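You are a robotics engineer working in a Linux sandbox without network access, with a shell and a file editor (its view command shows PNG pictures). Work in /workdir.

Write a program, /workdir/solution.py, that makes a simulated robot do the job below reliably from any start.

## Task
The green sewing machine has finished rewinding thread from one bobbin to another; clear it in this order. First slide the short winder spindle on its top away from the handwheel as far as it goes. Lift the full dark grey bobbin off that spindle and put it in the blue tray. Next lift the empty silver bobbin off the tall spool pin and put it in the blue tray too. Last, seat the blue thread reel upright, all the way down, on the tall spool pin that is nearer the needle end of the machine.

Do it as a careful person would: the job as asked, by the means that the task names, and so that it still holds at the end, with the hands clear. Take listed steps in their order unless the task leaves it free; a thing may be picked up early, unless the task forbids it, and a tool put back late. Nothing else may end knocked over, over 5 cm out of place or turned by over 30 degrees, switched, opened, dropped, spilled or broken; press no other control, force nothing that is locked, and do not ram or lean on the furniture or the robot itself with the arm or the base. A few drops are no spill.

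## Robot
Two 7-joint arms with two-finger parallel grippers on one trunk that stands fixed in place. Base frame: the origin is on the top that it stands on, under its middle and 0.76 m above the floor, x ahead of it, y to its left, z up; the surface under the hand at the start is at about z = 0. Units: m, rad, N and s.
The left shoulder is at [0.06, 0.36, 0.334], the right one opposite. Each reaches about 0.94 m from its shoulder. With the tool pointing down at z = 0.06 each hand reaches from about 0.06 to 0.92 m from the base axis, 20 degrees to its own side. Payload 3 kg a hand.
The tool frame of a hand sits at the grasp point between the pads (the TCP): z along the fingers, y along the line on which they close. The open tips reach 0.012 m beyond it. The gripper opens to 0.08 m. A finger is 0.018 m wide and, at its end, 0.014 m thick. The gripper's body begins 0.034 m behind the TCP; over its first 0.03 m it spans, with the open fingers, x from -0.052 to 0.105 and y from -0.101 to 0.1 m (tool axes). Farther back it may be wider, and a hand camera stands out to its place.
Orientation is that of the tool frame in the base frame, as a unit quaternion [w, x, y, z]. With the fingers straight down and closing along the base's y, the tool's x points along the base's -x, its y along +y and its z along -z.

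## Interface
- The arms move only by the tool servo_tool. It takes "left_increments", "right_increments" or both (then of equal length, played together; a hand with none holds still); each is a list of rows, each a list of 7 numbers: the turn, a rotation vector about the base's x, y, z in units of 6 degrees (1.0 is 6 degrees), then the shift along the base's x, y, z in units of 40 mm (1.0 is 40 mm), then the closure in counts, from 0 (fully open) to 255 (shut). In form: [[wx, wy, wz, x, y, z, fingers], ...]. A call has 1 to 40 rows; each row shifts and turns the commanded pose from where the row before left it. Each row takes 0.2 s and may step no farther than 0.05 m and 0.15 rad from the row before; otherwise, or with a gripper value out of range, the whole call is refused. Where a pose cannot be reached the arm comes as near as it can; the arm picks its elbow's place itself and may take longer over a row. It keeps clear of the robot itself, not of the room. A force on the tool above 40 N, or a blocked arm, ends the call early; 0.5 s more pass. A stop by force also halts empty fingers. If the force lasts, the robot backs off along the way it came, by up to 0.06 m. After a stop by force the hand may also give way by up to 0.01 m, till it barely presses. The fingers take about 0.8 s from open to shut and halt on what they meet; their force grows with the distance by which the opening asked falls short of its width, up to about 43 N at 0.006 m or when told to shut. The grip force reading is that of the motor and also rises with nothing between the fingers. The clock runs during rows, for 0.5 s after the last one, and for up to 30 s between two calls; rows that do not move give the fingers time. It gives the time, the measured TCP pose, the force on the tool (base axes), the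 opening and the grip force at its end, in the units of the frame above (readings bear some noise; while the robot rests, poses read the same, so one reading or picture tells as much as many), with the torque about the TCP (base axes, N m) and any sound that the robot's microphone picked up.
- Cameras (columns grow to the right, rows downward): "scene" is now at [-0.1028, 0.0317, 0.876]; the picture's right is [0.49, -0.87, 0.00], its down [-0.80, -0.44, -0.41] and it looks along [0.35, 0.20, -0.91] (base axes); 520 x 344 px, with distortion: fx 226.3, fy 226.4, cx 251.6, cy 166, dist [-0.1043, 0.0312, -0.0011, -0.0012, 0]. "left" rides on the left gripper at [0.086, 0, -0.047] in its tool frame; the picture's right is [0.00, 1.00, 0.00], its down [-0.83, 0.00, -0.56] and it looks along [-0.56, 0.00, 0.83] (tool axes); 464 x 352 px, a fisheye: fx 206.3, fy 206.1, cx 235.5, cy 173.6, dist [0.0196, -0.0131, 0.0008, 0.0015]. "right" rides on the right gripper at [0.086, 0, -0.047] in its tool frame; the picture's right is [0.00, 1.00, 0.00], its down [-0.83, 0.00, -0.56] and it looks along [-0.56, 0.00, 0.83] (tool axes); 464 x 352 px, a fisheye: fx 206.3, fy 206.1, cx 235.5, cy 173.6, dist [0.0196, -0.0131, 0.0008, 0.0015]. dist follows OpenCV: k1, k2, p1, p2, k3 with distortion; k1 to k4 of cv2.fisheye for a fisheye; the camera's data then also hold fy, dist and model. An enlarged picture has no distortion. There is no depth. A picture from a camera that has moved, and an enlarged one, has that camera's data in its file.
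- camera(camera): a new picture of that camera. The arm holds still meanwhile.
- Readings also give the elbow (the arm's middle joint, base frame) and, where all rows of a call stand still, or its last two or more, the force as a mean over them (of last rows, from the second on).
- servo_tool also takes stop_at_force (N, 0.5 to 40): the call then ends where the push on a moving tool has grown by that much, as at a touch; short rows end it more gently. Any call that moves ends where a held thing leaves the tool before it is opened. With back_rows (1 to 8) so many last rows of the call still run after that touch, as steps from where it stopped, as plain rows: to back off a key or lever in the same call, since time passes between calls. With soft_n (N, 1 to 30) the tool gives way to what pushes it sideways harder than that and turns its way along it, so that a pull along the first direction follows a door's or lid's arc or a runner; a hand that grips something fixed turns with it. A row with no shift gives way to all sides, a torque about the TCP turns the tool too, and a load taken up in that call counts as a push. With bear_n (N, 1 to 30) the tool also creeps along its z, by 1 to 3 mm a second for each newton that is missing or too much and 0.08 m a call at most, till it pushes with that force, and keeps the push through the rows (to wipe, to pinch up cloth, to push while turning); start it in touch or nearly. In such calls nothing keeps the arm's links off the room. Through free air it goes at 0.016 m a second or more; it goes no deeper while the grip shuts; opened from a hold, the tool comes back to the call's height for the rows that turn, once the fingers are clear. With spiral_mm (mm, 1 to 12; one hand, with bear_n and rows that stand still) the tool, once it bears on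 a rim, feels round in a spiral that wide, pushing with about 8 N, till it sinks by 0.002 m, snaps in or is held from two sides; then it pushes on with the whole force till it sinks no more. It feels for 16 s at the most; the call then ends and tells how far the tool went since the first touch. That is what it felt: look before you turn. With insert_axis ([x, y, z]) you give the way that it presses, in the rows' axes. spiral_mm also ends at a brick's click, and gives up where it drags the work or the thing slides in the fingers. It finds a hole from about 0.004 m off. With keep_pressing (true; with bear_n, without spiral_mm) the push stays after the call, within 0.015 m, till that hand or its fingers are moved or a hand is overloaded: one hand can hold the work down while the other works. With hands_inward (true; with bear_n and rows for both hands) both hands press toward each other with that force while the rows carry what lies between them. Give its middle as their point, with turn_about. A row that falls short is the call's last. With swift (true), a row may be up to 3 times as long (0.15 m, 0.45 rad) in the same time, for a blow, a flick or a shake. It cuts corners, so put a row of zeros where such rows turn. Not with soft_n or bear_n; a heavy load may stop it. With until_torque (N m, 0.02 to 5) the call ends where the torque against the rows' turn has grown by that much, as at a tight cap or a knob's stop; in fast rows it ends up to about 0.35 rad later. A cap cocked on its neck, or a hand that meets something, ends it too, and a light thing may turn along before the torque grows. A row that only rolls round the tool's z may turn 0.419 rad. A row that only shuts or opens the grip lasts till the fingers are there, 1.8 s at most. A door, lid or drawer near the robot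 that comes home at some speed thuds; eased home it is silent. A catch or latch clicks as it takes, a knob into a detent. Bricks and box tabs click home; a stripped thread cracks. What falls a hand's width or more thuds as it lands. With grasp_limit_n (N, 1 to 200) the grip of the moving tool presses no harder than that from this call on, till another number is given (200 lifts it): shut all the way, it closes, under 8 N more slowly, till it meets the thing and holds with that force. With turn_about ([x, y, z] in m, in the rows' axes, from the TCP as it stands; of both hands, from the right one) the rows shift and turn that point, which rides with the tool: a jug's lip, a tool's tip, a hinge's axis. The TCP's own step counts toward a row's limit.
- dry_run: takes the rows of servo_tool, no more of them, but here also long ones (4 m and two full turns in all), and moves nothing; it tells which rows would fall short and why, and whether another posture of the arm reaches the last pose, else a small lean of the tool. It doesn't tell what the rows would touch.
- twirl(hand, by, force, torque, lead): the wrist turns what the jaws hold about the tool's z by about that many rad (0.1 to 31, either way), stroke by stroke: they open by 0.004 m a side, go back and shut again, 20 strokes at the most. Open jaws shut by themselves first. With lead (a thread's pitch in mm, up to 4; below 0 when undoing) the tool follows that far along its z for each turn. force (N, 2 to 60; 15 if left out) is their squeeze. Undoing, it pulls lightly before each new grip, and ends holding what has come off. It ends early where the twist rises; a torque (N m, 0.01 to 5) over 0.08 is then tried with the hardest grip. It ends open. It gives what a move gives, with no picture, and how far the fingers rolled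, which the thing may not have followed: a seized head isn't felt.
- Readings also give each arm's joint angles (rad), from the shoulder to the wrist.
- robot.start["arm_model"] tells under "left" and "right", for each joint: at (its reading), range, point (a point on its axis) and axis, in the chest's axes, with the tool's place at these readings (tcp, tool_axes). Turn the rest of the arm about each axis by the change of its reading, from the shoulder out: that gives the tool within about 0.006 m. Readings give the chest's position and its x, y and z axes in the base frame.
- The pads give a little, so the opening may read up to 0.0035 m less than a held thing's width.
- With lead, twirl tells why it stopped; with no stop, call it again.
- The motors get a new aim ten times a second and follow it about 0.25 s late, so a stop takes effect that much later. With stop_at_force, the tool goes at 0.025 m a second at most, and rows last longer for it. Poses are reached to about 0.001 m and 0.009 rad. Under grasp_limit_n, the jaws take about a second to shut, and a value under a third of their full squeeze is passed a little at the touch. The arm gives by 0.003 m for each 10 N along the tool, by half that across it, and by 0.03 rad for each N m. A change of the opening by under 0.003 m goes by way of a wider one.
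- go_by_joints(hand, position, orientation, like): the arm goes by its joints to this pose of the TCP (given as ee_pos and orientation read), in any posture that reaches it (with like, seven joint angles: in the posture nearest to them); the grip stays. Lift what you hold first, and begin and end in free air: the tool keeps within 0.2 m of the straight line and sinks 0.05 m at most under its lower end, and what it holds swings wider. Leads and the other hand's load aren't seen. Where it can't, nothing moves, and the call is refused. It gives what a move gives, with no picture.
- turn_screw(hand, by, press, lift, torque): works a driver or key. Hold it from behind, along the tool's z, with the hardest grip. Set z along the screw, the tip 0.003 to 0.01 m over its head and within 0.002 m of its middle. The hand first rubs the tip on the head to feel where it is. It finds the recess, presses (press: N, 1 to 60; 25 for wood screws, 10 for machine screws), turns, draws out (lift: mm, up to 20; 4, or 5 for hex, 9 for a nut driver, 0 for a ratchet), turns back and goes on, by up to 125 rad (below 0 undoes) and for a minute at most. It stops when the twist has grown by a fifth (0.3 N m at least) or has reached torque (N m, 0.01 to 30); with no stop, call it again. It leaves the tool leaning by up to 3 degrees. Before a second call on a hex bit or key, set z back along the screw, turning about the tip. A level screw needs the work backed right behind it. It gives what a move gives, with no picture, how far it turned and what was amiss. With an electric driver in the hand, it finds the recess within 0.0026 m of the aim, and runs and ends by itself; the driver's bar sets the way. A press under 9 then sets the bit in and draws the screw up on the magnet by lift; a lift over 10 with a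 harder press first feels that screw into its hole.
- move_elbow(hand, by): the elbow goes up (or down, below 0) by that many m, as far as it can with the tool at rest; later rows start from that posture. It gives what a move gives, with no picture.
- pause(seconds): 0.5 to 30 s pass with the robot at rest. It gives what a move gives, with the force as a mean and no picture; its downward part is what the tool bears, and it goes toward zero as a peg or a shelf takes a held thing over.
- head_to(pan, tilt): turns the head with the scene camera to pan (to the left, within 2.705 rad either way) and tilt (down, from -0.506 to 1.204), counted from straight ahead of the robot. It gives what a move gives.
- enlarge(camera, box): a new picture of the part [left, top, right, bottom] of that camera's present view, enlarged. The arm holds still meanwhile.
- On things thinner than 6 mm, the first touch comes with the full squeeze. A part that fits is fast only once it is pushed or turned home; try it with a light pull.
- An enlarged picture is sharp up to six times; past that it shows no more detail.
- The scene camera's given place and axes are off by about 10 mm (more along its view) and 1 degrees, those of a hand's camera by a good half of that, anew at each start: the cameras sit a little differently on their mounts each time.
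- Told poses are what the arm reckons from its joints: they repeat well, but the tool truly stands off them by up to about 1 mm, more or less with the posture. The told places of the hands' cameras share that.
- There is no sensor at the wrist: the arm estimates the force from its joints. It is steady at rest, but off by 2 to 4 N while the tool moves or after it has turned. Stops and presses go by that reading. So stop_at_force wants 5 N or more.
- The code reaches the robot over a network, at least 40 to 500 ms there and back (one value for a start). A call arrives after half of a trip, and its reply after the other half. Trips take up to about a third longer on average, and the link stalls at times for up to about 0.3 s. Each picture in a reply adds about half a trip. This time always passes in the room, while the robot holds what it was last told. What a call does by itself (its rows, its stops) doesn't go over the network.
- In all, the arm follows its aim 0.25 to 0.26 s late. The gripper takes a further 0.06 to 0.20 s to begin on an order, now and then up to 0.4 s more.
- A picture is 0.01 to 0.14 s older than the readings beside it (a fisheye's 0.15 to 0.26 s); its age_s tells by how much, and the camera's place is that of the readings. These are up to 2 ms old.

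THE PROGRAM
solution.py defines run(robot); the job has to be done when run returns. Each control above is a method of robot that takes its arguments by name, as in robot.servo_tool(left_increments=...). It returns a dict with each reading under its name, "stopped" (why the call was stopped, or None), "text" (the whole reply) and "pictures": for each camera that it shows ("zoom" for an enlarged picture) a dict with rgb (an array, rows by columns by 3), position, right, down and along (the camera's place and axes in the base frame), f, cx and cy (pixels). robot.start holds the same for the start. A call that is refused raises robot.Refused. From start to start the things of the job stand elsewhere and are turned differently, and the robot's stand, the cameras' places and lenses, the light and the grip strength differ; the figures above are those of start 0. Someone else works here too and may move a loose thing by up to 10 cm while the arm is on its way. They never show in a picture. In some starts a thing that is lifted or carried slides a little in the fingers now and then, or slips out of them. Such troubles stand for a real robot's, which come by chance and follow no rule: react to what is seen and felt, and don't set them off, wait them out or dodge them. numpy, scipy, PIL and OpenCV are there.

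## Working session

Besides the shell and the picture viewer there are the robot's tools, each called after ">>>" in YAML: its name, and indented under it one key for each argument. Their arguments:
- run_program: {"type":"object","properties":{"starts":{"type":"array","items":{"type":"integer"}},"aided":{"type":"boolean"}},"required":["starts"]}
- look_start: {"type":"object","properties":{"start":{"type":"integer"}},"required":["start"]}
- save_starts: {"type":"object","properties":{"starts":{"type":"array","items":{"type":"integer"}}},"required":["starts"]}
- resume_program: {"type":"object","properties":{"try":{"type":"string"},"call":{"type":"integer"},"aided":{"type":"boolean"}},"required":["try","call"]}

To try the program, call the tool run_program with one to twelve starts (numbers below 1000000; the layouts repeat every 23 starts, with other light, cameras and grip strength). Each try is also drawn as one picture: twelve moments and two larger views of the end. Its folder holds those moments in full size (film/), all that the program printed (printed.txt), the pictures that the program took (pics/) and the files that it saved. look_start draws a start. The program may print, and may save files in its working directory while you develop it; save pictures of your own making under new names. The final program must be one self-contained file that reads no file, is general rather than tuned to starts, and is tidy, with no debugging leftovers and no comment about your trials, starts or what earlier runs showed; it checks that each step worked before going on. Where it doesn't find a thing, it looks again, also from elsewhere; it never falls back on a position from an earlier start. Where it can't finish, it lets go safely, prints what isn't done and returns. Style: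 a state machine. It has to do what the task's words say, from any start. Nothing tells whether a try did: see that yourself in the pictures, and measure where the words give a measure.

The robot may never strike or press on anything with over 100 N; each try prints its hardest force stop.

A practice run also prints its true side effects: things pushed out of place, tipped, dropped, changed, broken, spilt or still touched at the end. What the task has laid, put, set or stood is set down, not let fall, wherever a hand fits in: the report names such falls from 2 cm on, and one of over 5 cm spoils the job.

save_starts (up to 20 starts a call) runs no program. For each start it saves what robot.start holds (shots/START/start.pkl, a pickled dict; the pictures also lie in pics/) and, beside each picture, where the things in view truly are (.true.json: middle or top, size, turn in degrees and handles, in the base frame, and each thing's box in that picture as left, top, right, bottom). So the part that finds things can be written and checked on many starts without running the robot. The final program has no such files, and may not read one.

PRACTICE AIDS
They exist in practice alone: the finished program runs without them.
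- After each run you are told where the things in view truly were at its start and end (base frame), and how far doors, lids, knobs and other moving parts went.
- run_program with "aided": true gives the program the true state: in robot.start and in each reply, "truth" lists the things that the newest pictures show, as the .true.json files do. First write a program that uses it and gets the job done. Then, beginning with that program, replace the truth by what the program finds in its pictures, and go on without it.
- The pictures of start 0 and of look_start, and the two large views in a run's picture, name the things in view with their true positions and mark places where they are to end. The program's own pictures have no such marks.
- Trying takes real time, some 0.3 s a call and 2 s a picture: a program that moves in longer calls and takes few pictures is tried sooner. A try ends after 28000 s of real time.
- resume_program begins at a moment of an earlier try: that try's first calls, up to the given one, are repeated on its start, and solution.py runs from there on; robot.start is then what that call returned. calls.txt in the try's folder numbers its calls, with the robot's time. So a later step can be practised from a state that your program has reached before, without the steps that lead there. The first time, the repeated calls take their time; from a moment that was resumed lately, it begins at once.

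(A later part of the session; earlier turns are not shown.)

```bash
cd /workdir; cat src/a_head.py src/e_job.py
```

```text
"""Clears the sewing machine after rewinding.

The winder spindle is slid to its stop, the full and the empty bobbin go into the tray, and the thread reel is
seated on the spool pin at the needle end. The job is a state machine (class Job); each state checks its result.
Lengths are in metres; a hand's attitude is given as a yaw and a lean in degrees (see attitude).
"""
from dataclasses import dataclass
from functools import cached_property

import cv2
import numpy as np
from numpy.lib.stride_tricks import sliding_window_view
from scipy.optimize import least_squares
from scipy.spatial import cKDTree
from scipy.spatial.distance import cdist
from scipy.spatial.transform import Rotation

UP = np.array([0.0, 0.0, 1.0])

# The machine, in its own frame: the origin on the table under the spool pin at the needle end, x toward its back,
# y from the handwheel toward the needle.
DECK_Z = 0.278
SEAT_Z = 0.279
SEAT_RADIUS = 0.011
PIN_TOP_Z = 0.343
NEEDLE_PIN = np.array([0.0, 0.0, 0.0])
WHEEL_PIN = np.array([0.006, -0.124, 0.0])
WINDER_ENGAGED = np.array([-0.028, -0.173, 0.0])
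WINDER_TRAVEL = 0.011
WINDER_SEAT_Z = 0.281
MACHINE_BOXES = [
    ((-0.096, -0.218, 0.000), (0.050, -0.045, 0.066)),  # base
    ((-0.078, -0.045, 0.000), (0.032, 0.110, 0.024)),  # foot plate
    ((-0.063, -0.070, 0.000), (0.030, 0.160, 0.068)),  # free arm
    ((-0.074, -0.206, 0.000), (0.028, -0.058, 0.282)),  # pillar
    ((-0.074, -0.060, 0.185), (0.028, 0.187, 0.282)),  # upper arm
    ((-0.074, -0.008, 0.140), (0.028, 0.187, 0.200)),  # head
    ((-0.055, 0.050, 0.060), (0.060, 0.140, 0.160)),  # needle and presser foot
    ((-0.100, -0.196, 0.090), (-0.070, -0.095, 0.170)),  # lower controls
    ((-0.086, -0.140, 0.190), (-0.070, 0.120, 0.270)),  # upper controls
    ((-0.058, -0.228, 0.180), (0.018, -0.200, 0.258)),  # handwheel
    ((-0.045, 0.060, 0.270), (0.010, 0.120, 0.302)),  # thread guides
    ((0.000, -0.250, 0.000), (0.042, -0.210, 0.050)),  # plug
]

BOBBIN_RADIUS = 0.0102
BOBBIN_HEIGHT = 0.012
REEL_RADIUS = 0.0146
REEL_HEIGHT = 0.056
REEL_FLANGE = 0.0027
REEL_THREAD_RADIUS = 0.0134
REEL_HOLE_RADIUS = 0.0034
REEL_LYING_Z = 0.0135
TRAY_HALF = np.array([0.0426, 0.06])
TRAY_FLOOR_HALF = np.array([0.036, 0.053])
TRAY_FLOOR_Z = 0.003
TRAY_RIM_Z = 0.022
TRAY_BOX = np.r_[-TRAY_HALF, 0.0], np.r_[TRAY_HALF, TRAY_RIM_Z]

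GRIP_N = 35


class Setback(Exception):
    """A step did not work out; the text says what was seen or felt."""


class Refusal(Setback):
    """The robot refused a call and did not move."""


def unit(v):
    return v / np.linalg.norm(v, axis=-1, keepdims=True)


def at_height(point, z):
    return np.array([point[0], point[1], z])


def attitude(yaw, lean):
    """Tool axes with the jaws closing level. At yaw 0 they close along y and the hand leans toward +x,
    its camera uppermost."""
    angles = np.stack(np.broadcast_arrays(yaw, lean), axis=-1)
    return Rotation.from_euler("ZY", angles, degrees=True).as_matrix() @ np.diag([-1.0, 1.0, -1.0])


@dataclass
class Frame:
    """Where a thing stands on the table: an origin and a turn about z in degrees."""
    x: float
    y: float
    yaw: float

    @property
    def axes(self):
        c, s = np.cos(np.radians(self.yaw)), np.sin(np.radians(self.yaw))
        return np.array([[c, -s, 0.0], [s, c, 0.0], [0.0, 0.0, 1.0]])

    def outward(self, points):
        return np.asarray(points) @ self.axes.T + (self.x, self.y, 0.0)

    def inward(self, points):
        return (np.asarray(points) - (self.x, self.y, 0.0)) @ self.axes


class Spool:
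    """A round thing, whose `axis` is either upright or level."""

    @property
    def upright(self):
        return self.axis[2] > 0.7

    @property
    def yaw(self):
        return np.degrees(np.arctan2(self.axis[1], self.axis[0]))


@dataclass
class Reel(Spool):
    middle: np.ndarray
    axis: np.ndarray

    @property
    def foot(self):
        return self.middle - REEL_HEIGHT / 2 * self.axis


@dataclass
class Bobbin(Spool):
    """A stray bobbin, which rests on the place `foot`. Unless its axis is upright, it stands on edge."""
    foot: np.ndarray
    axis: np.ndarray


# ---------------------------------------------------------------- the job

WINDER, FULL_BOBBIN, EMPTY_BOBBIN, REEL = "winder spindle", "full bobbin", "empty bobbin", "thread reel"
STEPS = {WINDER: "slide the winder spindle to its stop", FULL_BOBBIN: "put the full bobbin in the tray",
         EMPTY_BOBBIN: "put the empty bobbin in the tray", REEL: "seat the thread reel on its spool pin"}
# Where a bobbin's foot is in the machine's frame (the winder's halfway along its slot), and the yaw to grip it with.
BOBBIN_SEATS = {FULL_BOBBIN: (WINDER_ENGAGED + (0.0, WINDER_TRAVEL / 2, WINDER_SEAT_Z), -90),
                EMPTY_BOBBIN: (NEEDLE_PIN + SEAT_Z * UP, 0)}
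CORE_RADII = {FULL_BOBBIN: 0.0096, EMPTY_BOBBIN: 0.0043}

HOME = {"left": np.array([-1.45, 0.2, 1.15, 1.6, -0.2, 1.6, 0.0]),
        "right": np.array([0.0, -0.3, 0.0, 1.8, 0.0, 1.6, 0.0])}
TABLE_MIDDLE, TABLE_RADIUS = np.array([0.17, 0.07, 0.0]), 0.42
VANTAGES = [(0.24, 0.12, 0.42), (0.46, 0.0, 0.42), (0.56, 0.35, 0.44), (0.22, 0.45, 0.45)]
ALL_YAWS = np.arange(-180, 180, 10)
OVERHEAD_LEAN = 34
BOBBIN_LEAN = 40
STRAY_LEANS = (0, 20, 40, 52)
RIM_LEANS = (40, 52)
FACE_LEANS = (20, 40, 52)
TIPPING_TURN = 55
BOBBIN_GRIP_Z = 0.017
BOBBIN_OPENING = 0.04
BOBBIN_LIFT = 0.08
BOBBIN_AREA_MM2 = 320
DEEP_GRIP_Z = 0.034
HIGH_GRIP_Z = 0.044
REEL_OPENING = 0.046
REEL_LIFT = 0.07
SEATING_LEANS = (15, 25, 35, 45)
FETCHING_LEANS = (-15, 0, 15, 30, 45, 60, 70)
RAISING_LEAN = -20
LYING_LEANS = (-15, 0, 15, 30, 42, 50)
LYING_GRIP_Z = REEL_LYING_Z + 0.004
STRAY_TRIES = 5
STATES_PER_STEP = 48
STATES_TO_GIVE_UP = 3


def tray_spots(tray, contents, load):
    """Ways to set a bobbin down in the tray (see choices), and a bonus for each. The fingers keep clear of the walls
    and of the contents, and places near an end are preferred, to leave room for more."""
    rim = [(BOBBIN_RADIUS * np.cos(angle), BOBBIN_RADIUS * np.sin(angle)) for angle in np.arange(0, 6.28, 0.5)]
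    fingers = [(x, side * y) for side in (-1, 1) for x in (-0.014, -0.004, 0.007) for y in (0.012, 0.02, 0.028)]
    footprint = np.array(rim + fingers + [(0.013, side * y) for side in (-1, 1) for y in (0.02, 0.031)])
    spots = np.array([(x, y) for x in np.arange(-0.02, 0.021, 0.002) for y in np.arange(-0.04, 0.041, 0.002)])
    taken = cKDTree(np.vstack([contents, (1.0, 1.0)]))
    options = []
    for yaw in ALL_YAWS:
        points = spots[:, None] + footprint @ Frame(0, 0, yaw).axes[:2, :2].T
        from_walls = (TRAY_FLOOR_HALF - np.abs(points)).min(axis=-1)
        clearance = np.minimum(from_walls, taken.query(points)[0] - 0.002).min(axis=1)
        clearance = np.where(taken.query(spots)[0] > BOBBIN_RADIUS, clearance, -0.02)
        bonus = 3 * np.minimum(clearance, 0.004) + 0.06 * np.abs(spots[:, 1])
        best = bonus.argmax()
        place = tray.outward((*spots[best], TRAY_FLOOR_Z + load.depth))
        options.append((*place, tray.yaw + yaw, load.lean, bonus[best]))
    options = np.array(options)
    options = options[options[:, 5] > options[:, 5].max() - 0.012]
    return options[:, :5], options[:, 5]


def stray_load(name, bobbin, reach):
    """What a hand carries that grips a stray bobbin in the reach's attitude. One that stands on edge and is gripped
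    by its rims is set down turned so far that it comes to lie flat."""
    if bobbin.upright:
        return Load(name, BOBBIN_RADIUS, reach.lean, BOBBIN_GRIP_Z)
    if abs(reach.axes[:, 1] @ bobbin.axis) > 0.7:
        return Load(name, BOBBIN_HEIGHT / 2, reach.lean, BOBBIN_GRIP_Z)
    return Load(name, BOBBIN_RADIUS, reach.lean - TIPPING_TURN, BOBBIN_GRIP_Z)


def reel_grip(reel, z, yaw, lean):
    """Where the TCP goes to grip the reel at this height and in this attitude, and the load that the hand then has.
    A lying reel is gripped end to end or near one end. At the raising lean a quarter turn then stands it up;
    at any other it can only be laid down elsewhere."""
    def standing(lean, depth):
        return Load(REEL, REEL_RADIUS, lean, depth, slack=REEL_HEIGHT - depth + 0.014,
                    seatable=min(SEATING_LEANS) <= lean <= max(SEATING_LEANS))

    middle, ahead = at_height(reel.middle, z), Frame(0, 0, yaw).axes[:, 0]
    if reel.upright:
        return middle, standing(lean, z)
    if abs(ahead @ reel.axis) < 0.7:
        return middle, Load(REEL, REEL_HEIGHT / 2, lean, z)
    near_end = middle + (HIGH_GRIP_Z - REEL_HEIGHT / 2) * np.sign(lean * ahead @ reel.axis) * reel.axis
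    return near_end, standing(lean + 90, HIGH_GRIP_Z) if lean == RAISING_LEAN else Load(REEL, REEL_RADIUS, lean, z)


def confirm_reel(camera, place):
    """The reel, if a close look shows it at about this place."""
    return find_reel(camera.zoom(place + 0.01 * UP, 0.055), place, 0.02)


class Job:
    """The state machine. A state is a method that returns the next state, or raises Setback."""

    def __init__(self, robot):
        self.link = Link(robot)
        self.left, self.right = Arm(self.link, "left"), Arm(self.link, "right")
        self.scene = Camera(self.link, "scene")
        self.machine = self.tray = self.tray_seen_by = self.tray_stock = self.reel = None
        self.last_lifted = self.stray = None
        self.to_do, self.skipped, self.states_spent, self.stray_tries = list(STEPS), [], 0, 0

    def run(self):
        state = self.survey
        while state and self.states_spent < STATES_PER_STEP + STATES_TO_GIVE_UP:
            self.states_spent += 1
            if self.states_spent > STATES_PER_STEP:
                state = self.give_up
            try:
                state = state()
            except (Setback, ValueError, IndexError) as setback:
                print(f"{state.__name__}: {setback}")
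                state = self.regroup
        for step in self.skipped + self.to_do:
            print(f"not done: {STEPS[step]}")

    @property
    def carrier(self):
        return next((arm for arm in (self.left, self.right) if arm.load), None)

    def other(self, arm):
        return self.right if arm is self.left else self.left

    def next_step(self):
        arm = self.carrier
        if arm and arm.load.name != REEL:
            return self.stow_bobbin if arm.load.radius == BOBBIN_RADIUS else self.move_bobbin
        if arm:
            return self.seat_reel if self.to_do == [REEL] and arm is self.left and arm.load.seatable else self.move_reel
        if not self.to_do:
            return self.withdraw
        if self.stray:
            return self.retrieve_bobbin
        return {WINDER: self.slide_winder, REEL: self.take_reel}.get(self.to_do[0], self.take_bobbin)

    def step_done(self):
        print(f"done: {STEPS[self.to_do.pop(0)]}")
        self.states_spent = self.stray_tries = 0
        return self.next_step

    def skip_step(self, reason):
        print(reason)
        self.skipped.append(self.to_do.pop(0))
        self.states_spent = self.stray_tries = 0
        self.stray = None
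        return self.next_step

    # ------------------------------------------------------------ getting about

    def planner(self, arm, riding=np.empty((0, 4)), mind_reel=True):
        """A planner for what is known now. `riding` are balls that stand for the fingers and their load."""
        other = self.other(arm)
        centres, radii = other.chain.balls(other.joints[None], np.vstack([HAND_BALLS, finger_balls(0.08)]))
        return Planner(arm.chain, riding, other.chain, (centres[0], radii), self.machine, self.tray,
                       self.reel if mind_reel else None)

    def go_to_posture(self, arm, goal):
        """Rises into roomy space, and goes by the joints to the goal or above it. Tells whether a way was found."""
        planner = self.planner(arm, arm.riding)
        (rise, start), (_, above) = planner.way_up(arm.joints), planner.way_up(goal)
        if min(np.abs(arm.joints - posture).max() for posture in (goal, above)) < 0.08:
            return True
        path = planner.path(start, above)
        if path and rise:
            arm.glide(arm.position + rise * UP, arm.axes)
        for _ in range(25):
            if path and not planner.free(arm.joints, path[0], planner.margin(arm.joints, above) - 0.005):
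                path = planner.path(arm.joints, above)
            if not path:
                break
            if arm.travel(path[0]):
                path.pop(0)
                if not path:
                    return True
        return False

    def go_home(self, *arms):
        for arm in arms:
            if not self.go_to_posture(arm, HOME[arm.side]):
                raise Setback(f"no clear way home for the {arm.side} arm")

    def approach(self, arm, reaches, tries=4):
        """Brings the hand above the place of the first of the reaches that proves workable; gives it, or None."""
        tried = []
        for reach in reaches:
            if len(tried) == tries:
                break
            if any(np.abs(reach.entry - other).max() < 0.5 for other in tried):
                continue
            tried.append(reach.entry)
            if self.go_to_posture(arm, reach.entry) and arm.can_shift(reach.place - arm.position):
                arm.glide(reach.place + reach.rise * UP, reach.axes)
                return reach
        return None

    def must_approach(self, arm, reaches):
        reach = self.approach(arm, reaches)
        if not reach:
            raise Setback(f"no clear way to the place for the {arm.side} arm")
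        return reach

    def approach_with_either(self, reaches_of):
        """Approaches with the arm whose reaches have more room, or else with the other. Gives the arm and its reach,
        or None."""
        self.go_home(self.right, self.left)
        plans = [(arm, reaches_of(arm)) for arm in (self.left, self.right)]
        for arm, reaches in sorted(plans, key=lambda plan: -plan[1][0].room if plan[1] else 0.0):
            self.go_home(self.other(arm))
            if reach := self.approach(arm, reaches, 3):
                self.calibrate(arm)
                return arm, reach
        return None

    def over_machine(self, place, yaw, lean, rise):
        """Brings the left hand `rise` above a place given in the machine's frame."""
        options = choices(self.machine.outward(place), [self.machine.yaw + yaw], [lean])
        return self.must_approach(self.left, self.planner(self.left).reaches(self.left.joints, options, rise))

    def hover(self, arm, options):
        """Brings the hand to one of the options, to look from there."""
        return self.approach(arm, self.planner(arm, arm.riding).reaches(arm.joints, options, 0.0))

    def free_spots(self, z):
        """Places at this height in front of the robot, with room on the table under them."""
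        spots = np.array([(x, y, z) for x in np.arange(0.12, 0.35, 0.02) for y in np.arange(-0.02, 0.25, 0.02)])
        free = box_distance(self.tray.inward(spots)[:, :2], -TRAY_HALF, TRAY_HALF) > 0.055
< truncated lines 363-573 >
...era.wide()
        yield self.left.camera, picture, self.machine.outward(NEEDLE_PIN + (PIN_TOP_Z - 0.003) * UP), 0.008
        yield self.left.camera, picture, self.machine.outward(DECK_MIDDLE), 0.2
        self.go_home(self.left)
        yield from self.table_views()

    def search_bobbin(self):
        """Looks for a bobbin that is no longer on its seat."""
        if self.tray_has_gained(self.left):
            return self.step_done()
        for view in self.bobbin_views():
            self.stray = self.spot_bobbin(*view)
            if self.stray:
                return self.retrieve_bobbin
        return self.skip_step(f"the {self.to_do[0]} is not to be seen")

    def approach_stray(self):
        """Gives an arm above the stray bobbin, and its reach. Each new try favours another line for the jaws.
        A bobbin on edge is gripped by its rims where there is room for that, and else by its faces."""
        def reaches_of(arm):
            options = choices(self.stray.foot + BOBBIN_GRIP_Z * UP, *grip)
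            favoured = np.cos(2 * np.radians(options[:, 3] - 45 * self.stray_tries)) * (self.stray_tries > 1)
            bonus = 0.01 * (favoured + (options[:, 4] == BOBBIN_LEAN))
            planner = self.planner(arm, finger_balls(BOBBIN_OPENING, 0.02))
            return planner.reaches(arm.joints, options, BOBBIN_LIFT, bonus, least_room=least_room)

        along = self.stray.yaw + np.add.outer([0, 180], [-10, 0, 10]).ravel()
        grips = [(ALL_YAWS, STRAY_LEANS)] if self.stray.upright else [(along, RIM_LEANS), (along + 90, FACE_LEANS)]
        for least_room in (LEAST_ROOM, SNUG_ROOM):
            for grip in grips:
                if found := self.approach_with_either(reaches_of):
                    return found
        raise Setback(f"no clear way to the {self.to_do[0]}")

    def retrieve_bobbin(self):
        """Picks a stray bobbin up. If the reel is too near it, that is moved first."""
        name = self.to_do[0]
        self.stray_tries += 1
        if self.stray_tries > STRAY_TRIES:
            return self.skip_step(f"the {name} can't be picked up")
        if self.reel and length(self.reel.middle - self.stray.foot) < 0.06:
            return self.take_reel
        for _ in range(3):
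            was, (arm, reach) = self.stray, self.approach_stray()
            arm.open(BOBBIN_OPENING)
            self.stray = self.spot_bobbin(arm.camera, arm.camera.zoom(was.foot, 0.06), was.foot, 0.04, least_match=0.5)
            if not self.stray:
                raise Setback(f"the {name} is no longer where it was")
            if length(self.stray.foot - was.foot) < 0.006 and abs(self.stray.axis @ was.axis) > 0.96:
                return self.grip_stray(arm, reach)
        raise Setback(f"the {name} does not stay in its place")

    def grip_stray(self, arm, reach):
        foot, load = self.stray.foot, stray_load(self.to_do[0], self.stray, reach)
        if self.stray.upright:
            gripped = self.grip_bobbin(arm, reach, foot, 0.005) is not None
        else:
            arm.glide(foot + (BOBBIN_GRIP_Z + reach.rise) * UP, reach.axes)
            gripped = self.close_on_bobbin(arm, foot, reach.axes, load.radius)
        if not gripped:
            raise Setback(f"the {load.name} is not gripped where it was seen")
        self.stray = None
        arm.lift(load, BOBBIN_LIFT)
        return self.next_step

    def move_bobbin(self):
        """Stands a bobbin that is held by its faces where the left hand has room to grip it by its rims."""
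        arm = self.carrier
        grips = self.roomy_grips(BOBBIN_GRIP_Z, finger_balls(BOBBIN_OPENING, 0.02), [BOBBIN_LEAN])
        options = [(*grip.place, grip.yaw + turn, arm.load.lean) for grip in grips for turn in (-90, 90)]
        reach = self.put_on_table(arm, np.array(options))
        self.stray = Bobbin(at_height(reach.place, 0.0), reach.axes[:, 1])
        return self.next_step

    def look_into_tray(self, arm):
        """Finds the tray anew from above, with the hand beside the line of sight, and notes what lies in it.
        Where the head's camera saw the tray last, the difference corrects that camera."""
        for _ in range(3):
            was = self.tray
            options = [(*Frame(was.x, was.y, yaw).outward((0.055, 0.0, 0.15)), yaw, BOBBIN_LEAN)
                       for yaw in was.yaw + np.array([-110, -90, -70, 70, 90, 110])]
            if not self.hover(arm, np.array(options)):
                raise Setback("no clear way to above the tray")
            picture = arm.camera.wide()
            tray = find_tray(picture, (was.x, was.y), 0.25)
            if not tray:
                break
            shift = np.array([tray.x - was.x, tray.y - was.y, 0.0])
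            if self.tray_seen_by is self.scene:
                self.scene.error[3:] += self.scene.place()[1] @ shift
                self.reel = self.reel and Reel(self.reel.middle + shift, self.reel.axis)
            self.tray, self.tray_seen_by = tray, arm.camera
            if np.linalg.norm(shift) < 0.02:
                self.tray_stock = tray_contents(arm.camera.zoom(tray.outward(0.01 * UP), 0.075), tray)
                return picture
        raise Setback("the tray is not where it was")

    def tray_has_gained(self, arm):
        """Whether there is a bobbin more in the tray than at the last look."""
        before = self.tray_stock
        self.look_into_tray(arm)
        return len(self.tray_stock) > len(before) + BOBBIN_AREA_MM2 / 3

    def stow_bobbin(self):
        arm = self.carrier
        for _ in range(4):
            picture = self.look_into_tray(arm)
            if reel := find_reel(picture, self.tray.outward(np.zeros(3)), 0.16):
                self.reel = confirm_reel(arm.camera, reel.middle) or self.reel
            options, bonus = tray_spots(self.tray, self.tray_stock, arm.load)
            if reach := self.planner(arm).direct_reach(arm.joints, options, 0.04, bonus):
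                arm.glide(reach.place + reach.rise * UP, reach.axes)
            else:
                reach = self.must_approach(arm, self.planner(arm).reaches(arm.joints, options, 0.04, bonus))
            tray = find_tray(arm.camera.wide(), reach.place, 0.1, self.tray)
            if tray and np.linalg.norm(tray.inward(reach.place) - self.tray.inward(reach.place)) < 0.004:
                break
        else:
            raise Setback("the tray does not stay in its place")
        arm.set_down(reach, 0.026)
        if not self.tray_has_gained(arm):
            raise Setback(f"the {self.to_do[0]} is not seen in the tray")
        self.go_home(self.right)
        return self.step_done()

    # ------------------------------------------------------------ the reel

    def reel_reaches(self, arm, heights, yaws, leans, least_room):
        """Ways to grip the reel. Of the heights the first is preferred, and of the yaws those square to it."""
        reel = self.reel
        options = np.array([(*reel_grip(reel, z, yaw, lean)[0], yaw, lean)
                            for z in heights for yaw in yaws for lean in leans])
        fingers = finger_balls(reel_grip(reel, *options[0, 2:])[1].opening, 0.005 if reel.upright else 0.018)
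        askew = np.abs(np.sin(2 * np.radians(options[:, 3] - reel.yaw)))
        bonus, play = (0.008 * (options[:, 2] == heights[0]), 4) if reel.upright else (-0.008 * askew, 0)
        planner = self.planner(arm, fingers, mind_reel=False)
        return planner.reaches(arm.joints, options, REEL_LIFT, bonus, play, least_room)

    def approach_reel(self):
        """Prefers the grip that leads soonest to seating the reel, unless it is cramped. Gives an arm and its reach."""
        if self.reel.upright:
            if reaches := self.reel_reaches(self.left, (DEEP_GRIP_Z, HIGH_GRIP_Z), ALL_YAWS, SEATING_LEANS, 0.01):
                self.go_home(self.right)
                if reach := self.approach(self.left, reaches, 2):
                    return self.left, reach
            grips = [((DEEP_GRIP_Z, HIGH_GRIP_Z), ALL_YAWS, FETCHING_LEANS)]
        else:
            across = self.reel.yaw + np.add.outer([0, 180], [-20, -10, 0, 10, 20]).ravel()
            end_to_end = self.reel.yaw + np.add.outer([-90, 90], [-10, 0, 10]).ravel()
            grips = [([LYING_GRIP_Z], *grip)
                     for grip in ((across, [RAISING_LEAN]), (across, LYING_LEANS), (end_to_end, LYING_LEANS))]
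        for least_room in (LEAST_ROOM, SNUG_ROOM):
            for grip in grips:
                if found := self.approach_with_either(lambda arm: self.reel_reaches(arm, *grip, least_room)):
                    return found
        raise Setback("no clear way to the reel")

    def look_at_reel(self, arm, radius):
        """The reel as the hand sees it, if it is within `radius` of where it was."""
        was = self.reel
        picture = arm.camera.zoom(was.middle + 0.01 * UP, radius + 0.04)
        return find_reel(picture, was.middle, radius, expect_lying=not was.upright)

    def look_round_for_reel(self, arm):
        """Looks round where the reel was. As a finger may hide it, the second look is from higher up with them shut."""
        middle, opening = self.reel.middle, arm.opening
        reel = self.spot_reel(arm.camera, arm.camera.wide(), middle, 0.15)
        if not reel:
            arm.open(0.004)
            arm.glide(arm.position + self.planner(arm, arm.riding).way_up(arm.joints)[0] * UP, arm.axes)
            reel = self.spot_reel(arm.camera, arm.camera.wide(), middle, 0.15)
            arm.open(opening)
        return reel

    def take_reel(self):
        self.go_home(self.right, self.left)
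        self.reel = next((reel for view in self.table_views() if (reel := self.spot_reel(*view))), None)
        if not self.reel:
            raise Setback("the reel is not to be seen")
        for _ in range(4):
            arm, reach = self.approach_reel()
            was, grip = self.reel, (reach.place[2], reach.yaw, reach.lean)
            arm.open(reel_grip(was, *grip)[1].opening)
            self.reel = self.look_at_reel(arm, 0.028) or self.look_round_for_reel(arm)
            if not self.reel:
                raise Setback("the reel is no longer where it was")
            if length(self.reel.middle - was.middle) < 0.008 and abs(self.reel.axis @ was.axis) > 0.99:
                return self.grip_reel(arm, grip, reach.axes)
        raise Setback("the reel does not stay in its place")

    def grip_reel(self, arm, grip, axes):
        """From above the reel, takes a closer look, grips it and lifts it."""
        above = (REEL_HEIGHT + 0.023 - grip[0] if self.reel.upright else 0.04) * UP
        arm.glide(reel_grip(self.reel, *grip)[0] + above, axes)
        reel = self.look_at_reel(arm, 0.01)
        if not reel or reel.upright != self.reel.upright:
            raise Setback("the reel is no longer where it was")
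        self.reel = reel
        place, load = reel_grip(reel, *grip)
        arm.glide(place + above, axes)
        if arm.move(place, axes, 0.005, stop_at_force=8) and arm.position[2] > place[2] + 0.004:
            raise Setback("the fingers met something above the reel")
        if not arm.grip(load.radius):
            raise Setback("the fingers have not closed on the reel")
        self.reel = None
        arm.lift(load, REEL_LIFT)
        return self.next_step

    def move_reel(self):
        """Puts the reel down where the left hand has room for a grip that is fit for seating it."""
        arm = self.carrier
        grips = self.roomy_grips(DEEP_GRIP_Z, finger_balls(REEL_OPENING), SEATING_LEANS)
        spots = np.unique([at_height(grip.place, arm.load.depth) for grip in grips], axis=0)
        reach = self.put_on_table(arm, choices(spots, ALL_YAWS, [arm.load.lean]))
        self.reel = Reel(at_height(reach.place, REEL_HEIGHT / 2), UP)
        return self.next_step

    def seat_reel(self):
        """Sees the reel's foot and the pin in one pose, brings the one over the other and feels the reel down."""
        arm, load, back = self.left, self.left.load, self.machine.axes[:, 0]
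        reach = self.over_machine(NEEDLE_PIN + (SEAT_Z + load.depth) * UP, 0, load.lean, 0.11)
        pin = self.machine.outward(NEEDLE_PIN)
        arm.glide(arm.position + 0.035 * back, reach.axes)
        for offset in (0.035, 0.05):
            arm.glide(at_height(pin, PIN_TOP_Z + load.depth + 0.02) + offset * back, reach.axes)
            felt = find_felt(arm.camera.close_up(at_height(pin, SEAT_Z), 0.03), pin)
            reel = find_held_reel(arm.camera.close_up(arm.position - 0.012 * UP, 0.042),
                                  arm.position + (REEL_HEIGHT - load.depth) * UP)
            if reel and felt is not None:
                break
        else:
            load.seatable = bool(reel)
            raise Setback("the reel and the pin are not both made out")
        foot = (reel.foot - arm.position) @ arm.axes
        axes = Rotation.from_rotvec(np.cross(reel.axis, UP)).as_matrix() @ arm.axes

        def foot_z():
            return (arm.position + arm.axes @ foot)[2]

        if foot_z() < PIN_TOP_Z + 0.012:
            arm.glide(arm.position + (PIN_TOP_Z + 0.012 - foot_z()) * UP, arm.axes)
        for height in (0.012, 0.005, 0.004):
            arm.glide(at_height(felt, PIN_TOP_Z + height) - axes @ foot, axes)
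        if arm.shift(-0.014 * UP, 0.001, stop_at_force=6):
            arm.servo([np.zeros(6)] * 3, bear_n=6, spiral_mm=4, insert_axis=[0, 0, -1])
        if foot_z() > PIN_TOP_Z - 0.005:
            load.seatable = False
            raise Setback("the pin has not found the reel's hole")
        for _ in range(3):
            if foot_z() > SEAT_Z + 0.002:
                arm.shift((SEAT_Z - 0.006 - foot_z()) * UP, 0.003, stop_at_force=8)
        arm.open(REEL_OPENING)
        arm.shift(0.08 * UP, 0.01)
        return self.press_reel_home

    def reel_height(self):
        pin = self.machine.outward(NEEDLE_PIN)
        return reel_height_on_pin(self.left.camera.zoom(at_height(pin, SEAT_Z + REEL_HEIGHT), 0.04), pin)

    def press_reel_home(self):
        """Sees whether the reel is all the way down on the pin, and pushes it down if it is not."""
        arm = self.left
        arm.open(REEL_OPENING)
        for tolerance in (0.003, 0.005, 0.005):
            reach = self.over_machine(NEEDLE_PIN + (SEAT_Z + HIGH_GRIP_Z) * UP, 0, OVERHEAD_LEAN, 0.09)
            height = self.reel_height()
            if height is None:
                raise Setback("the reel is not seen on the pin")
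            if height < tolerance:
                return self.step_done()
            if arm.move(reach.place + height * UP, reach.axes, 0.005, stop_at_force=10) or not arm.grip(REEL_RADIUS):
                break
            arm.shift(-(height + 0.005) * UP, 0.002, stop_at_force=12)
            arm.open(REEL_OPENING)
            arm.shift(0.08 * UP, 0.01)
        raise Setback("the reel is not all the way down")


def run(robot):
    Job(robot).run()
```

```bash
cd /workdir; sed -n 222,445p src/e_job.py
```

```text
        return self.must_approach(self.left, self.planner(self.left).reaches(self.left.joints, options, rise))

    def hover(self, arm, options):
        """Brings the hand to one of the options, to look from there."""
        return self.approach(arm, self.planner(arm, arm.riding).reaches(arm.joints, options, 0.0))

    def free_spots(self, z):
        """Places at this height in front of the robot, with room on the table under them."""
        spots = np.array([(x, y, z) for x in np.arange(0.12, 0.35, 0.02) for y in np.arange(-0.02, 0.25, 0.02)])
        free = box_distance(self.tray.inward(spots)[:, :2], -TRAY_HALF, TRAY_HALF) > 0.055
        for box in MACHINE_BOXES:
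            free &= box_distance(self.machine.inward(spots), *box) > 0.04
        for place in (self.reel and self.reel.middle, self.stray and self.stray.foot):
            if place is not None:
                free &= length((spots - place)[:, :2]) > 0.08
        return spots[free]

    def roomy_grips(self, z, fingers, leans):
        """The reaches to free spots at this height that leave the left hand most room, with the right one away."""
        planner = Planner(self.left.chain, fingers, self.right.chain, (np.ones((1, 3)), np.zeros(1)),
                          self.machine, self.tray, self.reel)
        reaches = planner.reaches(HOME["left"], choices(self.free_spots(z), np.arange(-130, 1, 10), leans), REEL_LIFT)
        if not reaches:
            raise Setback("no place on the table is free")
        return [reach for reach in reaches if reach.room > min(reaches[0].room, ROOMY) - 0.003]

    def put_on_table(self, arm, options):
        """Sets the load down in one of the options (see choices), and gives that reach."""
        planner = self.planner(arm, finger_balls(arm.load.opening, 0.018))
        reach = self.must_approach(arm, planner.reaches(arm.joints, options, 0.07))
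        arm.set_down(reach, arm.load.opening)
        return reach

    def get_clear(self):
        """Lets go of whatever isn't being carried, and raises the hands that are low."""
        for arm in (self.left, self.right):
            for _ in range(2):
                if arm.closure == 255 and not arm.load:
                    arm.open(min(arm.opening + 0.01, 0.08))
                rise = min(0.08, 0.42 - arm.position[2])
                if rise < 0.01 or not arm.can_shift(rise * UP) or not arm.shift(rise * UP, 0.005, stop_at_force=15):
                    break
                arm.load = None

    def regroup(self):
        self.get_clear()
        return self.survey

    def withdraw(self):
        self.go_home(self.right, self.left)

    def give_up(self):
        self.get_clear()
        if self.carrier:
            load = self.carrier.load
            self.put_on_table(self.carrier, choices(self.free_spots(load.depth), ALL_YAWS, [load.lean]))
        self.withdraw()

    # ------------------------------------------------------------ looking

    def calibrate(self, arm):
        """Finds how the hand's camera really sits, from a picture of the fingers."""
        camera = arm.camera
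        for opening in (0.03, 0.04, 0.02):
            if not camera.calibrated:
                arm.open(opening)
                picture = camera.close_up(arm.position, opening / 2 + 0.03)
                error = mount_error(picture, arm.position, arm.axes, arm.opening)
                if error is not None:
                    camera.error, camera.calibrated = error, True
        if not camera.calibrated:
            raise Setback(f"the {arm.side} camera can't make out the fingers")

    def table_views(self):
        """Views of the table, the head's first and then the left hand's from several places. A view is a camera,
        its picture, and the middle and radius of the ground to be searched in it."""
        yield self.scene, self.scene.zoom(TABLE_MIDDLE, TABLE_RADIUS - 0.1), TABLE_MIDDLE, TABLE_RADIUS
        yield self.scene, self.scene.wide(), TABLE_MIDDLE, TABLE_RADIUS
        for place in VANTAGES:
            if self.hover(self.left, choices(place, np.arange(-120, 31, 30), [OVERHEAD_LEAN])):
                yield self.left.camera, self.left.camera.wide(), at_height(place, 0.0), TABLE_RADIUS - 0.1

    def among_other_things(self, place):
        return any(box_distance(self.machine.inward(place), *box) == 0 for box in CLUTTER_BOXES)

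    def spot_reel(self, camera, picture, middle, radius):
        """Looks closely at each place of a view that may be the reel. Reels among the other things don't count."""
        for place in reel_candidates(picture, middle, radius):
            if not self.among_other_things(place) and (reel := confirm_reel(camera, place)):
                return reel
        return None

    def spot_machine(self):
        self.link.call("head_to", pan=0.3, tilt=1.2)
        for camera in (self.scene, self.left.camera, self.right.camera):
            middle = find_machine(camera.wide())
            if middle is not None:
                return middle
        raise Setback("the machine is not to be seen")

    def look_for_machine(self):
        """Finds the machine exactly, with the left hand's camera above its top."""
        arm, known = self.left, self.machine
        middle, yaw = (known.outward(DECK_MIDDLE), known.yaw) if known else (self.spot_machine(), 0.0)
        for height in (0.46, 0.44, 0.5):
            place = Frame(*middle[:2], yaw).outward((0.045, 0.0, height))
            if not self.hover(arm, choices(place, [yaw], [OVERHEAD_LEAN])):
                continue
            self.calibrate(arm)
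            machine = find_deck(arm.camera.wide(), middle)
            if machine:
                self.machine, middle, yaw = machine, machine.outward(DECK_MIDDLE), machine.yaw
                if abs(machine.inward(arm.camera.place()[0])[0] - DECK_MIDDLE[0]) < 0.02:
                    return
        raise Setback("the machine's top is not made out")

    def survey(self):
        """Finds the machine, the tray and the reel, or sees that they are still in their places."""
        self.go_home(self.right, self.left)
        self.look_for_machine()
        if self.to_do == [REEL] and not self.carrier and self.reel_height() is not None:
            return self.press_reel_home
        self.go_home(self.left)
        for view in self.table_views():
            tray = find_tray(*view[1:])
            if tray:
                self.tray, self.tray_seen_by = tray, view[0]
                if not (self.carrier and self.carrier.load.name == REEL):
                    self.reel = self.spot_reel(*view) or self.reel
                if self.tray_stock is None:
                    self.look_into_tray(self.left)
                return self.next_step
        raise Setback("the tray is not to be seen")

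    # ------------------------------------------------------------ the bobbins

    def close_on_bobbin(self, arm, foot, axes, radius):
        """Comes down on a bobbin and grips it. Tells whether the fingers hold a thing of that radius."""
        arm.glide(foot + (BOBBIN_GRIP_Z + 0.02) * UP, axes)
        arm.move(foot + BOBBIN_GRIP_Z * UP, axes, 0.005, stop_at_force=10)
        if arm.position[2] < foot[2] + BOBBIN_GRIP_Z + 0.005 and arm.grip(radius):
            return True
        self.get_clear()
        return False

    def grip_bobbin(self, arm, reach, foot, radius):
        """From above the reach's place, looks for a flat bobbin and grips it. Gives its foot, or None without a grip."""
        def look_from(offset, radius):
            arm.glide(foot + BOBBIN_GRIP_Z * UP + offset, reach.axes, 0.005, stop_at_force=12)
            return find_bobbin(arm.camera.zoom(foot + BOBBIN_HEIGHT * UP, radius + 0.022), foot, radius)

        arm.open(BOBBIN_OPENING)
        looks = (look_from((aside, aside, reach.rise), radius) for aside in (0.0, 0.025, -0.025))
        foot = next((seen for seen in looks if seen is not None), None)
        if foot is None:
            return None
        arm.glide(foot + (BOBBIN_GRIP_Z + reach.rise) * UP, reach.axes)
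        closer = look_from(0.02 * UP, 0.006)
        foot = foot if closer is None else closer
        return foot if self.close_on_bobbin(arm, foot, reach.axes, BOBBIN_RADIUS) else None

    def grip_seated_bobbin(self, name):
        seat, yaw = BOBBIN_SEATS[name]
        reach = self.over_machine(seat + BOBBIN_GRIP_Z * UP, yaw, BOBBIN_LEAN, BOBBIN_LIFT)
        return self.grip_bobbin(self.left, reach, self.machine.outward(seat), 0.012)

    def slide_winder(self):
        """Slides the spindle by the bobbin on it till it stops, and sees that it is at the end of its slot."""
        arm, away = self.left, self.machine.axes[:, 1]
        foot = self.grip_seated_bobbin(FULL_BOBBIN)
        if foot is None:
            raise Setback("no bobbin is gripped on the winder")
        for force in (7, 10, 14):
            start = arm.position
            stopped = arm.shift((WINDER_TRAVEL + 0.008) * away, 0.0015, stop_at_force=force)
            if not arm.holds(BOBBIN_RADIUS):
                raise Setback("the bobbin on the winder is no longer between the fingers")
            foot = foot + at_height(arm.position - start, 0.0)
            picture = arm.camera.close_up((self.machine.outward(WHEEL_PIN + SEAT_Z * UP) + foot) / 2, 0.045)
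            bobbin, felt = find_bobbin(picture, foot, 0.005), find_felt(picture, self.machine.outward(WHEEL_PIN))
            if bobbin is None or felt is None:
                bobbin, felt = foot, self.machine.outward(WHEEL_PIN)
            if stopped and (bobbin - felt) @ away + (WHEEL_PIN - WINDER_ENGAGED)[1] > WINDER_TRAVEL - 0.002:
                self.step_done()
                return self.lift_bobbin
        raise Setback("the winder spindle is short of its stop")

    def take_bobbin(self):
        name = self.to_do[0]
        if self.grip_seated_bobbin(name) is not None:
            return self.lift_bobbin
        if name == self.last_lifted:
            return self.search_bobbin
        raise Setback(f"the {name} is not gripped on its seat")

    def lift_bobbin(self):
        self.last_lifted = self.to_do[0]
        self.left.lift(Load(self.to_do[0], BOBBIN_RADIUS, BOBBIN_LEAN, BOBBIN_GRIP_Z), BOBBIN_LIFT)
        return self.stow_bobbin

    def spot_bobbin(self, camera, picture, middle, radius, least_match=0.62):
        """Looks closely at each place of a view that may be a bobbin, but for the tray and later steps' seats.
        Gives the first that lies flat, or else the likeliest that stands on edge on the table."""
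        later = [BOBBIN_SEATS[name][0] for name in self.to_do[1:] if name in BOBBIN_SEATS]
        on_edge = [(None, least_match)]
        for place in bobbin_candidates(picture, middle, radius):
            if (box_distance(self.tray.inward(place), *TRAY_BOX) == 0 or self.among_other_things(place)
                    or any(length(self.machine.inward(place) - seat) < BOBBIN_RADIUS for seat in later)):
                continue
            close = camera.zoom(place + BOBBIN_HEIGHT * UP, 0.03)
            foot = find_bobbin(close, place, 0.006, least_seen=0.62)
            if foot is not None and shows_windows(close, foot):
                return Bobbin(foot, UP)
            if place[2] < BOBBIN_RADIUS:
                on_edge.append(match_bobbin_on_edge(close, place, CORE_RADII[self.to_do[0]]))
        return max(on_edge, key=lambda found: found[1])[0]

    def bobbin_views(self):
        """Views of where a dropped bobbin may lie: on the pin's tip, on the deck, on the table."""
        self.look_for_machine()
        picture = self.left.camera.wide()
        yield self.left.camera, picture, self.machine.outward(NEEDLE_PIN + (PIN_TOP_Z - 0.003) * UP), 0.008
        yield self.left.camera, picture, self.machine.outward(DECK_MIDDLE), 0.2
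        self.go_home(self.left)
```

```bash
cd /workdir; cat src/c_robot.py; cat dev/mk.sh dev/resume_empty.py dev/edgedrop.py dev/drop3.py
```

```text
# ---------------------------------------------------------------- cameras and arms

class Picture:
    """A picture with the place of its camera; rows of `axes` are its right, its down and its line of sight.
    `hand` is the hand that stands in the way, if any: its position, axes and opening, and whether it holds a thing."""

    def __init__(self, data, position, axes, cast=np.zeros(3), hand=None):
        self.data, self.position, self.axes, self.cast, self.hand = data, position, axes, cast, hand
        self.size = np.array(np.shape(data["rgb"])[1::-1])

    @cached_property
    def tones(self):
        """For each pixel, in logarithms: its brightness, its green over red, and its blue over green."""
        smooth = cv2.GaussianBlur(np.asarray(self.data["rgb"], np.float32), (0, 0), 0.8)
        red, green, blue = np.moveaxis(np.log(smooth + 10), -1, 0)
        return (np.dstack([(red + green + blue) / 3, green - red, blue - green]) - self.cast).astype(np.float32)

    def colour_cast(self):
        """The tint of the bright, nearly grey parts of the picture, which are mostly the robot itself."""
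        tones = self.tones.reshape(-1, 3)
        pale = (tones[:, 0] > np.percentile(tones[:, 0], 60)) & (np.abs(tones[:, 1:]).max(axis=1) < 0.3)
        return np.median(tones[pale], axis=0) * (0, 1, 1) if pale.any() else np.zeros(3)

    def shows(self, points):
        pixels = self.pixels(points)
        shown = ((pixels > 1) & (pixels < self.size - 2)).all(axis=-1)
        if self.hand:
            position, axes, opening, loaded = self.hand
            eye, rays = (self.position - position) @ axes, (points - self.position) @ axes
            for face in (-0.01, 0.01):
                _, y, z = np.moveaxis(eye + rays * (face - eye[0]) / np.minimum(rays[..., :1], -1e-6), -1, 0)
                out = np.abs(y) - opening / 2
                finger = (z < 0.012 + 0.008 * loaded) & (out < 0.016 - 0.6 * np.minimum(z + 0.003, 0.0))
                shown &= ~(finger & (loaded | (out > -0.001))) & (z > -0.034)
        return shown

    def pixels(self, points):
        x, y, z = np.moveaxis((np.asarray(points) - self.position) @ self.axes.T, -1, 0)
        data, off_axis = self.data, np.maximum(np.hypot(x, y), 1e-9)
        if data.get("model") == "fisheye":
            angle = np.arctan2(off_axis, z)
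            scale = angle * np.polyval([*data["dist"][::-1], 1.0], angle ** 2) / off_axis
            x, y = x * scale, y * scale
        else:
            z = np.maximum(z, 0.4 * off_axis)
            x, y = x / z, y / z
            if "dist" in data:
                k1, k2, p1, p2, k3 = data["dist"]
                square = x * x + y * y
                scale = np.polyval([k3, k2, k1, 1.0], square)
                x, y = (x * scale + 2 * p1 * x * y + p2 * (square + 2 * x * x),
                        y * scale + 2 * p2 * x * y + p1 * (square + 2 * y * y))
        return np.stack([data["f"] * x + data["cx"], data.get("fy", data["f"]) * y + data["cy"]], axis=-1)


class Link:
    """The robot, with its newest readings."""

    def __init__(self, robot):
        self.robot, self.readings = robot, dict(robot.start)

    def call(self, name, **arguments):
        try:
            reply = getattr(self.robot, name)(**arguments)
        except self.robot.Refused as refusal:
            raise Refusal(f"{name} was refused: {refusal}") from None
        self.readings.update(reply)
        return reply


class Camera:
    """One camera. `error` is how it sits off its told place: a turn and a shift in its own axes."""

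    def __init__(self, link, name):
        self.link, self.name, self.error = link, name, np.zeros(6)
        self.lens = link.readings["pictures"][name]
        self.cast = Picture(self.lens, *self.told(self.lens)).colour_cast()

    @staticmethod
    def told(data):
        return np.array(data["position"]), np.array([data["right"], data["down"], data["along"]])

    def place(self):
        return self.told(self.lens)

    def corrected(self, position, axes):
        return position + self.error[3:] @ axes, Rotation.from_rotvec(self.error[:3]).as_matrix() @ axes

    def picture(self, data):
        return Picture(data, *self.corrected(*self.told(data)), self.cast)

    def wide(self):
        self.lens = self.link.call("camera", camera=self.name)["pictures"][self.name]
        return self.picture(self.lens)

    def zoom(self, point, span):
        """An enlarged picture that shows what lies within `span` of the point."""
        view = Picture(self.lens, *self.corrected(*self.place()))
        size = view.size
        half = np.clip(view.data["f"] * span / np.linalg.norm(point - view.position), size[0] / 12, size[1] / 2 - 1)
        half = half * size / size[1] if self.name == "scene" else np.array([half, half])
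        middle = np.clip(view.pixels(point), half, size - half)
        box = [int(edge) for edge in np.r_[middle - half, middle + half]]
        return self.picture(self.link.call("enlarge", camera=self.name, box=box)["pictures"]["zoom"])


class HandCamera(Camera):
    def __init__(self, arm):
        super().__init__(arm.link, arm.side)
        position, axes = self.told(self.lens)
        self.arm, self.calibrated = arm, False
        self.mount, self.mount_axes = (position - arm.position) @ arm.axes, axes @ arm.axes

    def place(self):
        return self.arm.position + self.arm.axes @ self.mount, self.mount_axes @ self.arm.axes.T

    def picture(self, data):
        picture, arm = super().picture(data), self.arm
        picture.hand = arm.position, arm.axes, arm.opening, bool(arm.load)
        return picture

    def close_up(self, point, span):
        """An enlarged picture for things that the hand doesn't hide, such as its own fingers and what they hold."""
        picture = self.zoom(point, span)
        picture.hand = None
        return picture


@dataclass
class Load:
    """A thing in the fingers. It can be set down when the hand has this lean; its foot is then `depth` under the TCP,
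    or up to `slack` lower if it has slid. `seatable` marks a grip in which the reel can be put on the pin."""
    name: str
    radius: float
    lean: float
    depth: float
    slack: float = 0.012
    seatable: bool = False

    @property
    def opening(self):
        """How wide the fingers open to take it or let it go."""
        return 2 * self.radius + 0.017

    @property
    def balls(self):
        down = -UP @ attitude(0, self.lean)
        return np.array([(*(drop * down), self.radius + 0.003)
                         for drop in np.linspace(0, self.depth + self.slack / 2 - self.radius, 3)])


class Arm:
    """An arm with its hand. `load` is what the fingers carry, if anything."""

    def __init__(self, link, side):
        self.link, self.side, self.closure, self.load = link, side, 0, None
        self.chain = Chain(link.readings, side)
        self.camera = HandCamera(self)

    def reading(self, name):
        return np.array(self.link.readings[f"{self.side}_{name}"])

    @property
    def position(self):
        return self.reading("ee_pos")

    @property
    def axes(self):
        return Rotation.from_quat(np.roll(self.reading("orientation"), -1)).as_matrix()

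    @property
    def joints(self):
        return self.reading("joint angles")

    @property
    def opening(self):
        return float(self.reading("gripper_width"))

    @property
    def riding(self):
        """Balls that cover the fingers and their load, in the tool frame."""
        return np.vstack([finger_balls(self.opening), *([self.load.balls] if self.load else [])])

    def increments(self, rows):
        return {f"{self.side}_increments": [[*map(float, np.degrees(row[:3]) / 6), *map(float, row[3:] / 0.04),
                                             self.closure] for row in rows]}

    def can_shift(self, way):
        reply = self.link.call("dry_run", **self.increments([np.r_[0, 0, 0, way / 16]] * 16))
        return "fall short" not in reply["text"]

    def servo(self, rows, **options):
        """Plays rows of a turn and a shift. Tells whether a touch ended them early."""
        reply = self.link.call("servo_tool", **self.increments(rows), **options)
        self.check_load()
        if any("out of reach" in key for key in reply):
            raise Setback(f"the {self.side} hand fell short of its aim")
        return bool(reply["stopped"])

    def check_load(self):
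        if self.load and self.opening < 0.007:
            load, self.load = self.load, None
            raise Setback(f"the {load.name} is no longer between the fingers")

    def shift(self, way, step=0.02, turn=np.zeros(3), **options):
        count = int(np.clip(np.ceil(max(np.linalg.norm(way) / step, np.linalg.norm(turn) / 0.08)), 1, 39))
        return self.servo([np.r_[turn, way] / count] * count + [np.zeros(6)], **options)

    def move(self, position, axes, step=0.02, **options):
        return self.shift(position - self.position, step, Rotation.from_matrix(axes @ self.axes.T).as_rotvec(),
                          **options)

    def glide(self, position, axes, step=0.02, **options):
        """A straight move through what should be free air."""
        if self.move(position, axes, step, **options):
            raise Setback(f"the {self.side} hand met something on its way")

    def open(self, width):
        self.load, self.closure = None, int(round(255 * (1 - width / 0.08)))
        self.servo([np.zeros(6)])

    def holds(self, radius):
        return -0.0052 < self.opening - 2 * radius < 0.0025

    def grip(self, radius):
        """Shuts the fingers. Tells whether they hold a thing of that radius."""
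        self.closure = 255
        self.servo([np.zeros(6)], grasp_limit_n=GRIP_N)
        return self.holds(radius)

    def lift(self, load, height):
        self.load = load
        if self.shift(height * UP, 0.005, stop_at_force=15):
            self.load = None
            raise Setback(f"the {load.name} does not come free")

    def set_down(self, reach, opening):
        """Lowers the load till it stands at the reach's place, lets go and rises."""
        self.glide(reach.place + (self.load.slack + 0.013) * UP, reach.axes, 0.01)
        for _ in range(3):
            self.shift((reach.place[2] - 0.009 - self.position[2]) * UP, 0.002, stop_at_force=6)
            if self.position[2] < reach.place[2] + 0.004:
                break
        if self.position[2] > reach.place[2] + self.load.slack:
            raise Setback(f"the {self.load.name} met something above its place")
        self.open(opening)
        self.shift(0.07 * UP, 0.01)

    def travel(self, goal):
        """A straight move of the joints toward the goal, as far as the tool's path is nearly straight too.
        Where that is refused, the servo covers a short piece of the way. Tells whether the goal was reached."""
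        postures = np.linspace(self.joints, goal, 17)
        places, axes = self.chain.tool_pose(postures)
        ends = [end for end in range(1, 17) if rod_distance(places[:end], places[0], places[end] + 1e-6).max() < 0.04]
        # With the upper arm upright the first and third joints share an axis, and a pose doesn't fix their angles.
        end = max(ends, key=lambda end: (end == 16 or abs(postures[end, 1]) > 0.12, end))
        try:
            reply = self.link.call("go_by_joints", hand=self.side, position=places[end].tolist(),
                                   orientation=np.roll(Rotation.from_matrix(axes[end]).as_quat(), 1).tolist(),
                                   like=postures[end].tolist())
        except Refusal:
            end = max(1, min(end, int(16 * 0.35 / np.abs(goal - self.joints).max())))
            self.glide(places[end], axes[end])
        else:
            self.check_load()
            if reply["stopped"]:
                raise Setback(f"the {self.side} arm was stopped: {reply['stopped']}")
        return end == 16
#!/bin/bash
# usage: mk.sh [extra files]
cd /workdir; cat src/a_head.py src/b_plan.py src/c_robot.py src/d1_fit.py src/d2_see.py src/e_job.py "$@" > solution.py; python3 -m py_compile solution.py


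# ---- resume a try in which the empty bobbin has just slipped
def run(robot):
    job = Job(robot); job.to_do = [EMPTY_BOBBIN, REEL]; job.last_lifted = EMPTY_BOBBIN
    job.left.closure = 255; job.get_clear(); job.run()


# ---- practice only: stand each bobbin on edge somewhere, then let the job go on (without the reel)
_rng = np.random.default_rng()
_STOOD = set()
_stow = Job.stow_bobbin
def _stow2(self):
    arm = self.carrier
    name = arm.load.name
    if name in _STOOD:
        return _stow(self)
    _STOOD.add(name)
    arm.load.lean = -27
    for _ in range(60):
        spot = np.array([_rng.uniform(.1, .5), _rng.uniform(-.12, .25), BOBBIN_GRIP_Z + 0.009])
        if box_distance(self.tray.inward(spot)[:2], -TRAY_HALF, TRAY_HALF) < 0.03: continue
        if self.reel and length(self.reel.middle - spot) < 0.07: continue
        planner = self.planner(arm, finger_balls(arm.load.opening, 0.018))
        reach = self.approach(arm, planner.reaches(arm.joints, choices(spot, _rng.uniform(-180, 180, 3), [-27]), 0.07), 1)
        if reach: break
    if not reach: return _stow(self)
    reach.place = reach.place - 0.009 * UP
    arm.set_down(reach, 0.04)
    print("INJECT", name, np.round(spot, 3), round(reach.yaw))
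    raise Setback("injected")
_stow2.__name__ = "stow_bobbin"
Job.stow_bobbin = _stow2
del STEPS[REEL]


# ---- fault injection: let the reel go while the hand moves
_rng = np.random.default_rng()
_DROPPED = set()
_lift = Arm.lift
def _lift2(self, load, height):
    _lift(self, load, height)
    if load.name != REEL or load.name in _DROPPED: return
    _DROPPED.add(load.name)
    try:
        self.shift(_rng.uniform(0.02, 0.1) * UP)
        self.shift(np.zeros(3), turn=self.axes[:, 1] * _rng.choice([-0.3, 0.3]))
    except Setback:
        pass
    a = _rng.uniform(0, 6.28)
    wide = int(255 * (1 - (self.opening + .012) / .08))
    self.link.call("servo_tool", **{f"{self.side}_increments": [[0, 0, 0, .15 * np.cos(a), .15 * np.sin(a), .1, wide]] * 5})
    self.link.call("servo_tool", **{f"{self.side}_increments": [[0, 0, 0, 0, 0, 0, 255]] * 5})
    print("INJECT", load.name)
    self.check_load()
Arm.lift = _lift2
```

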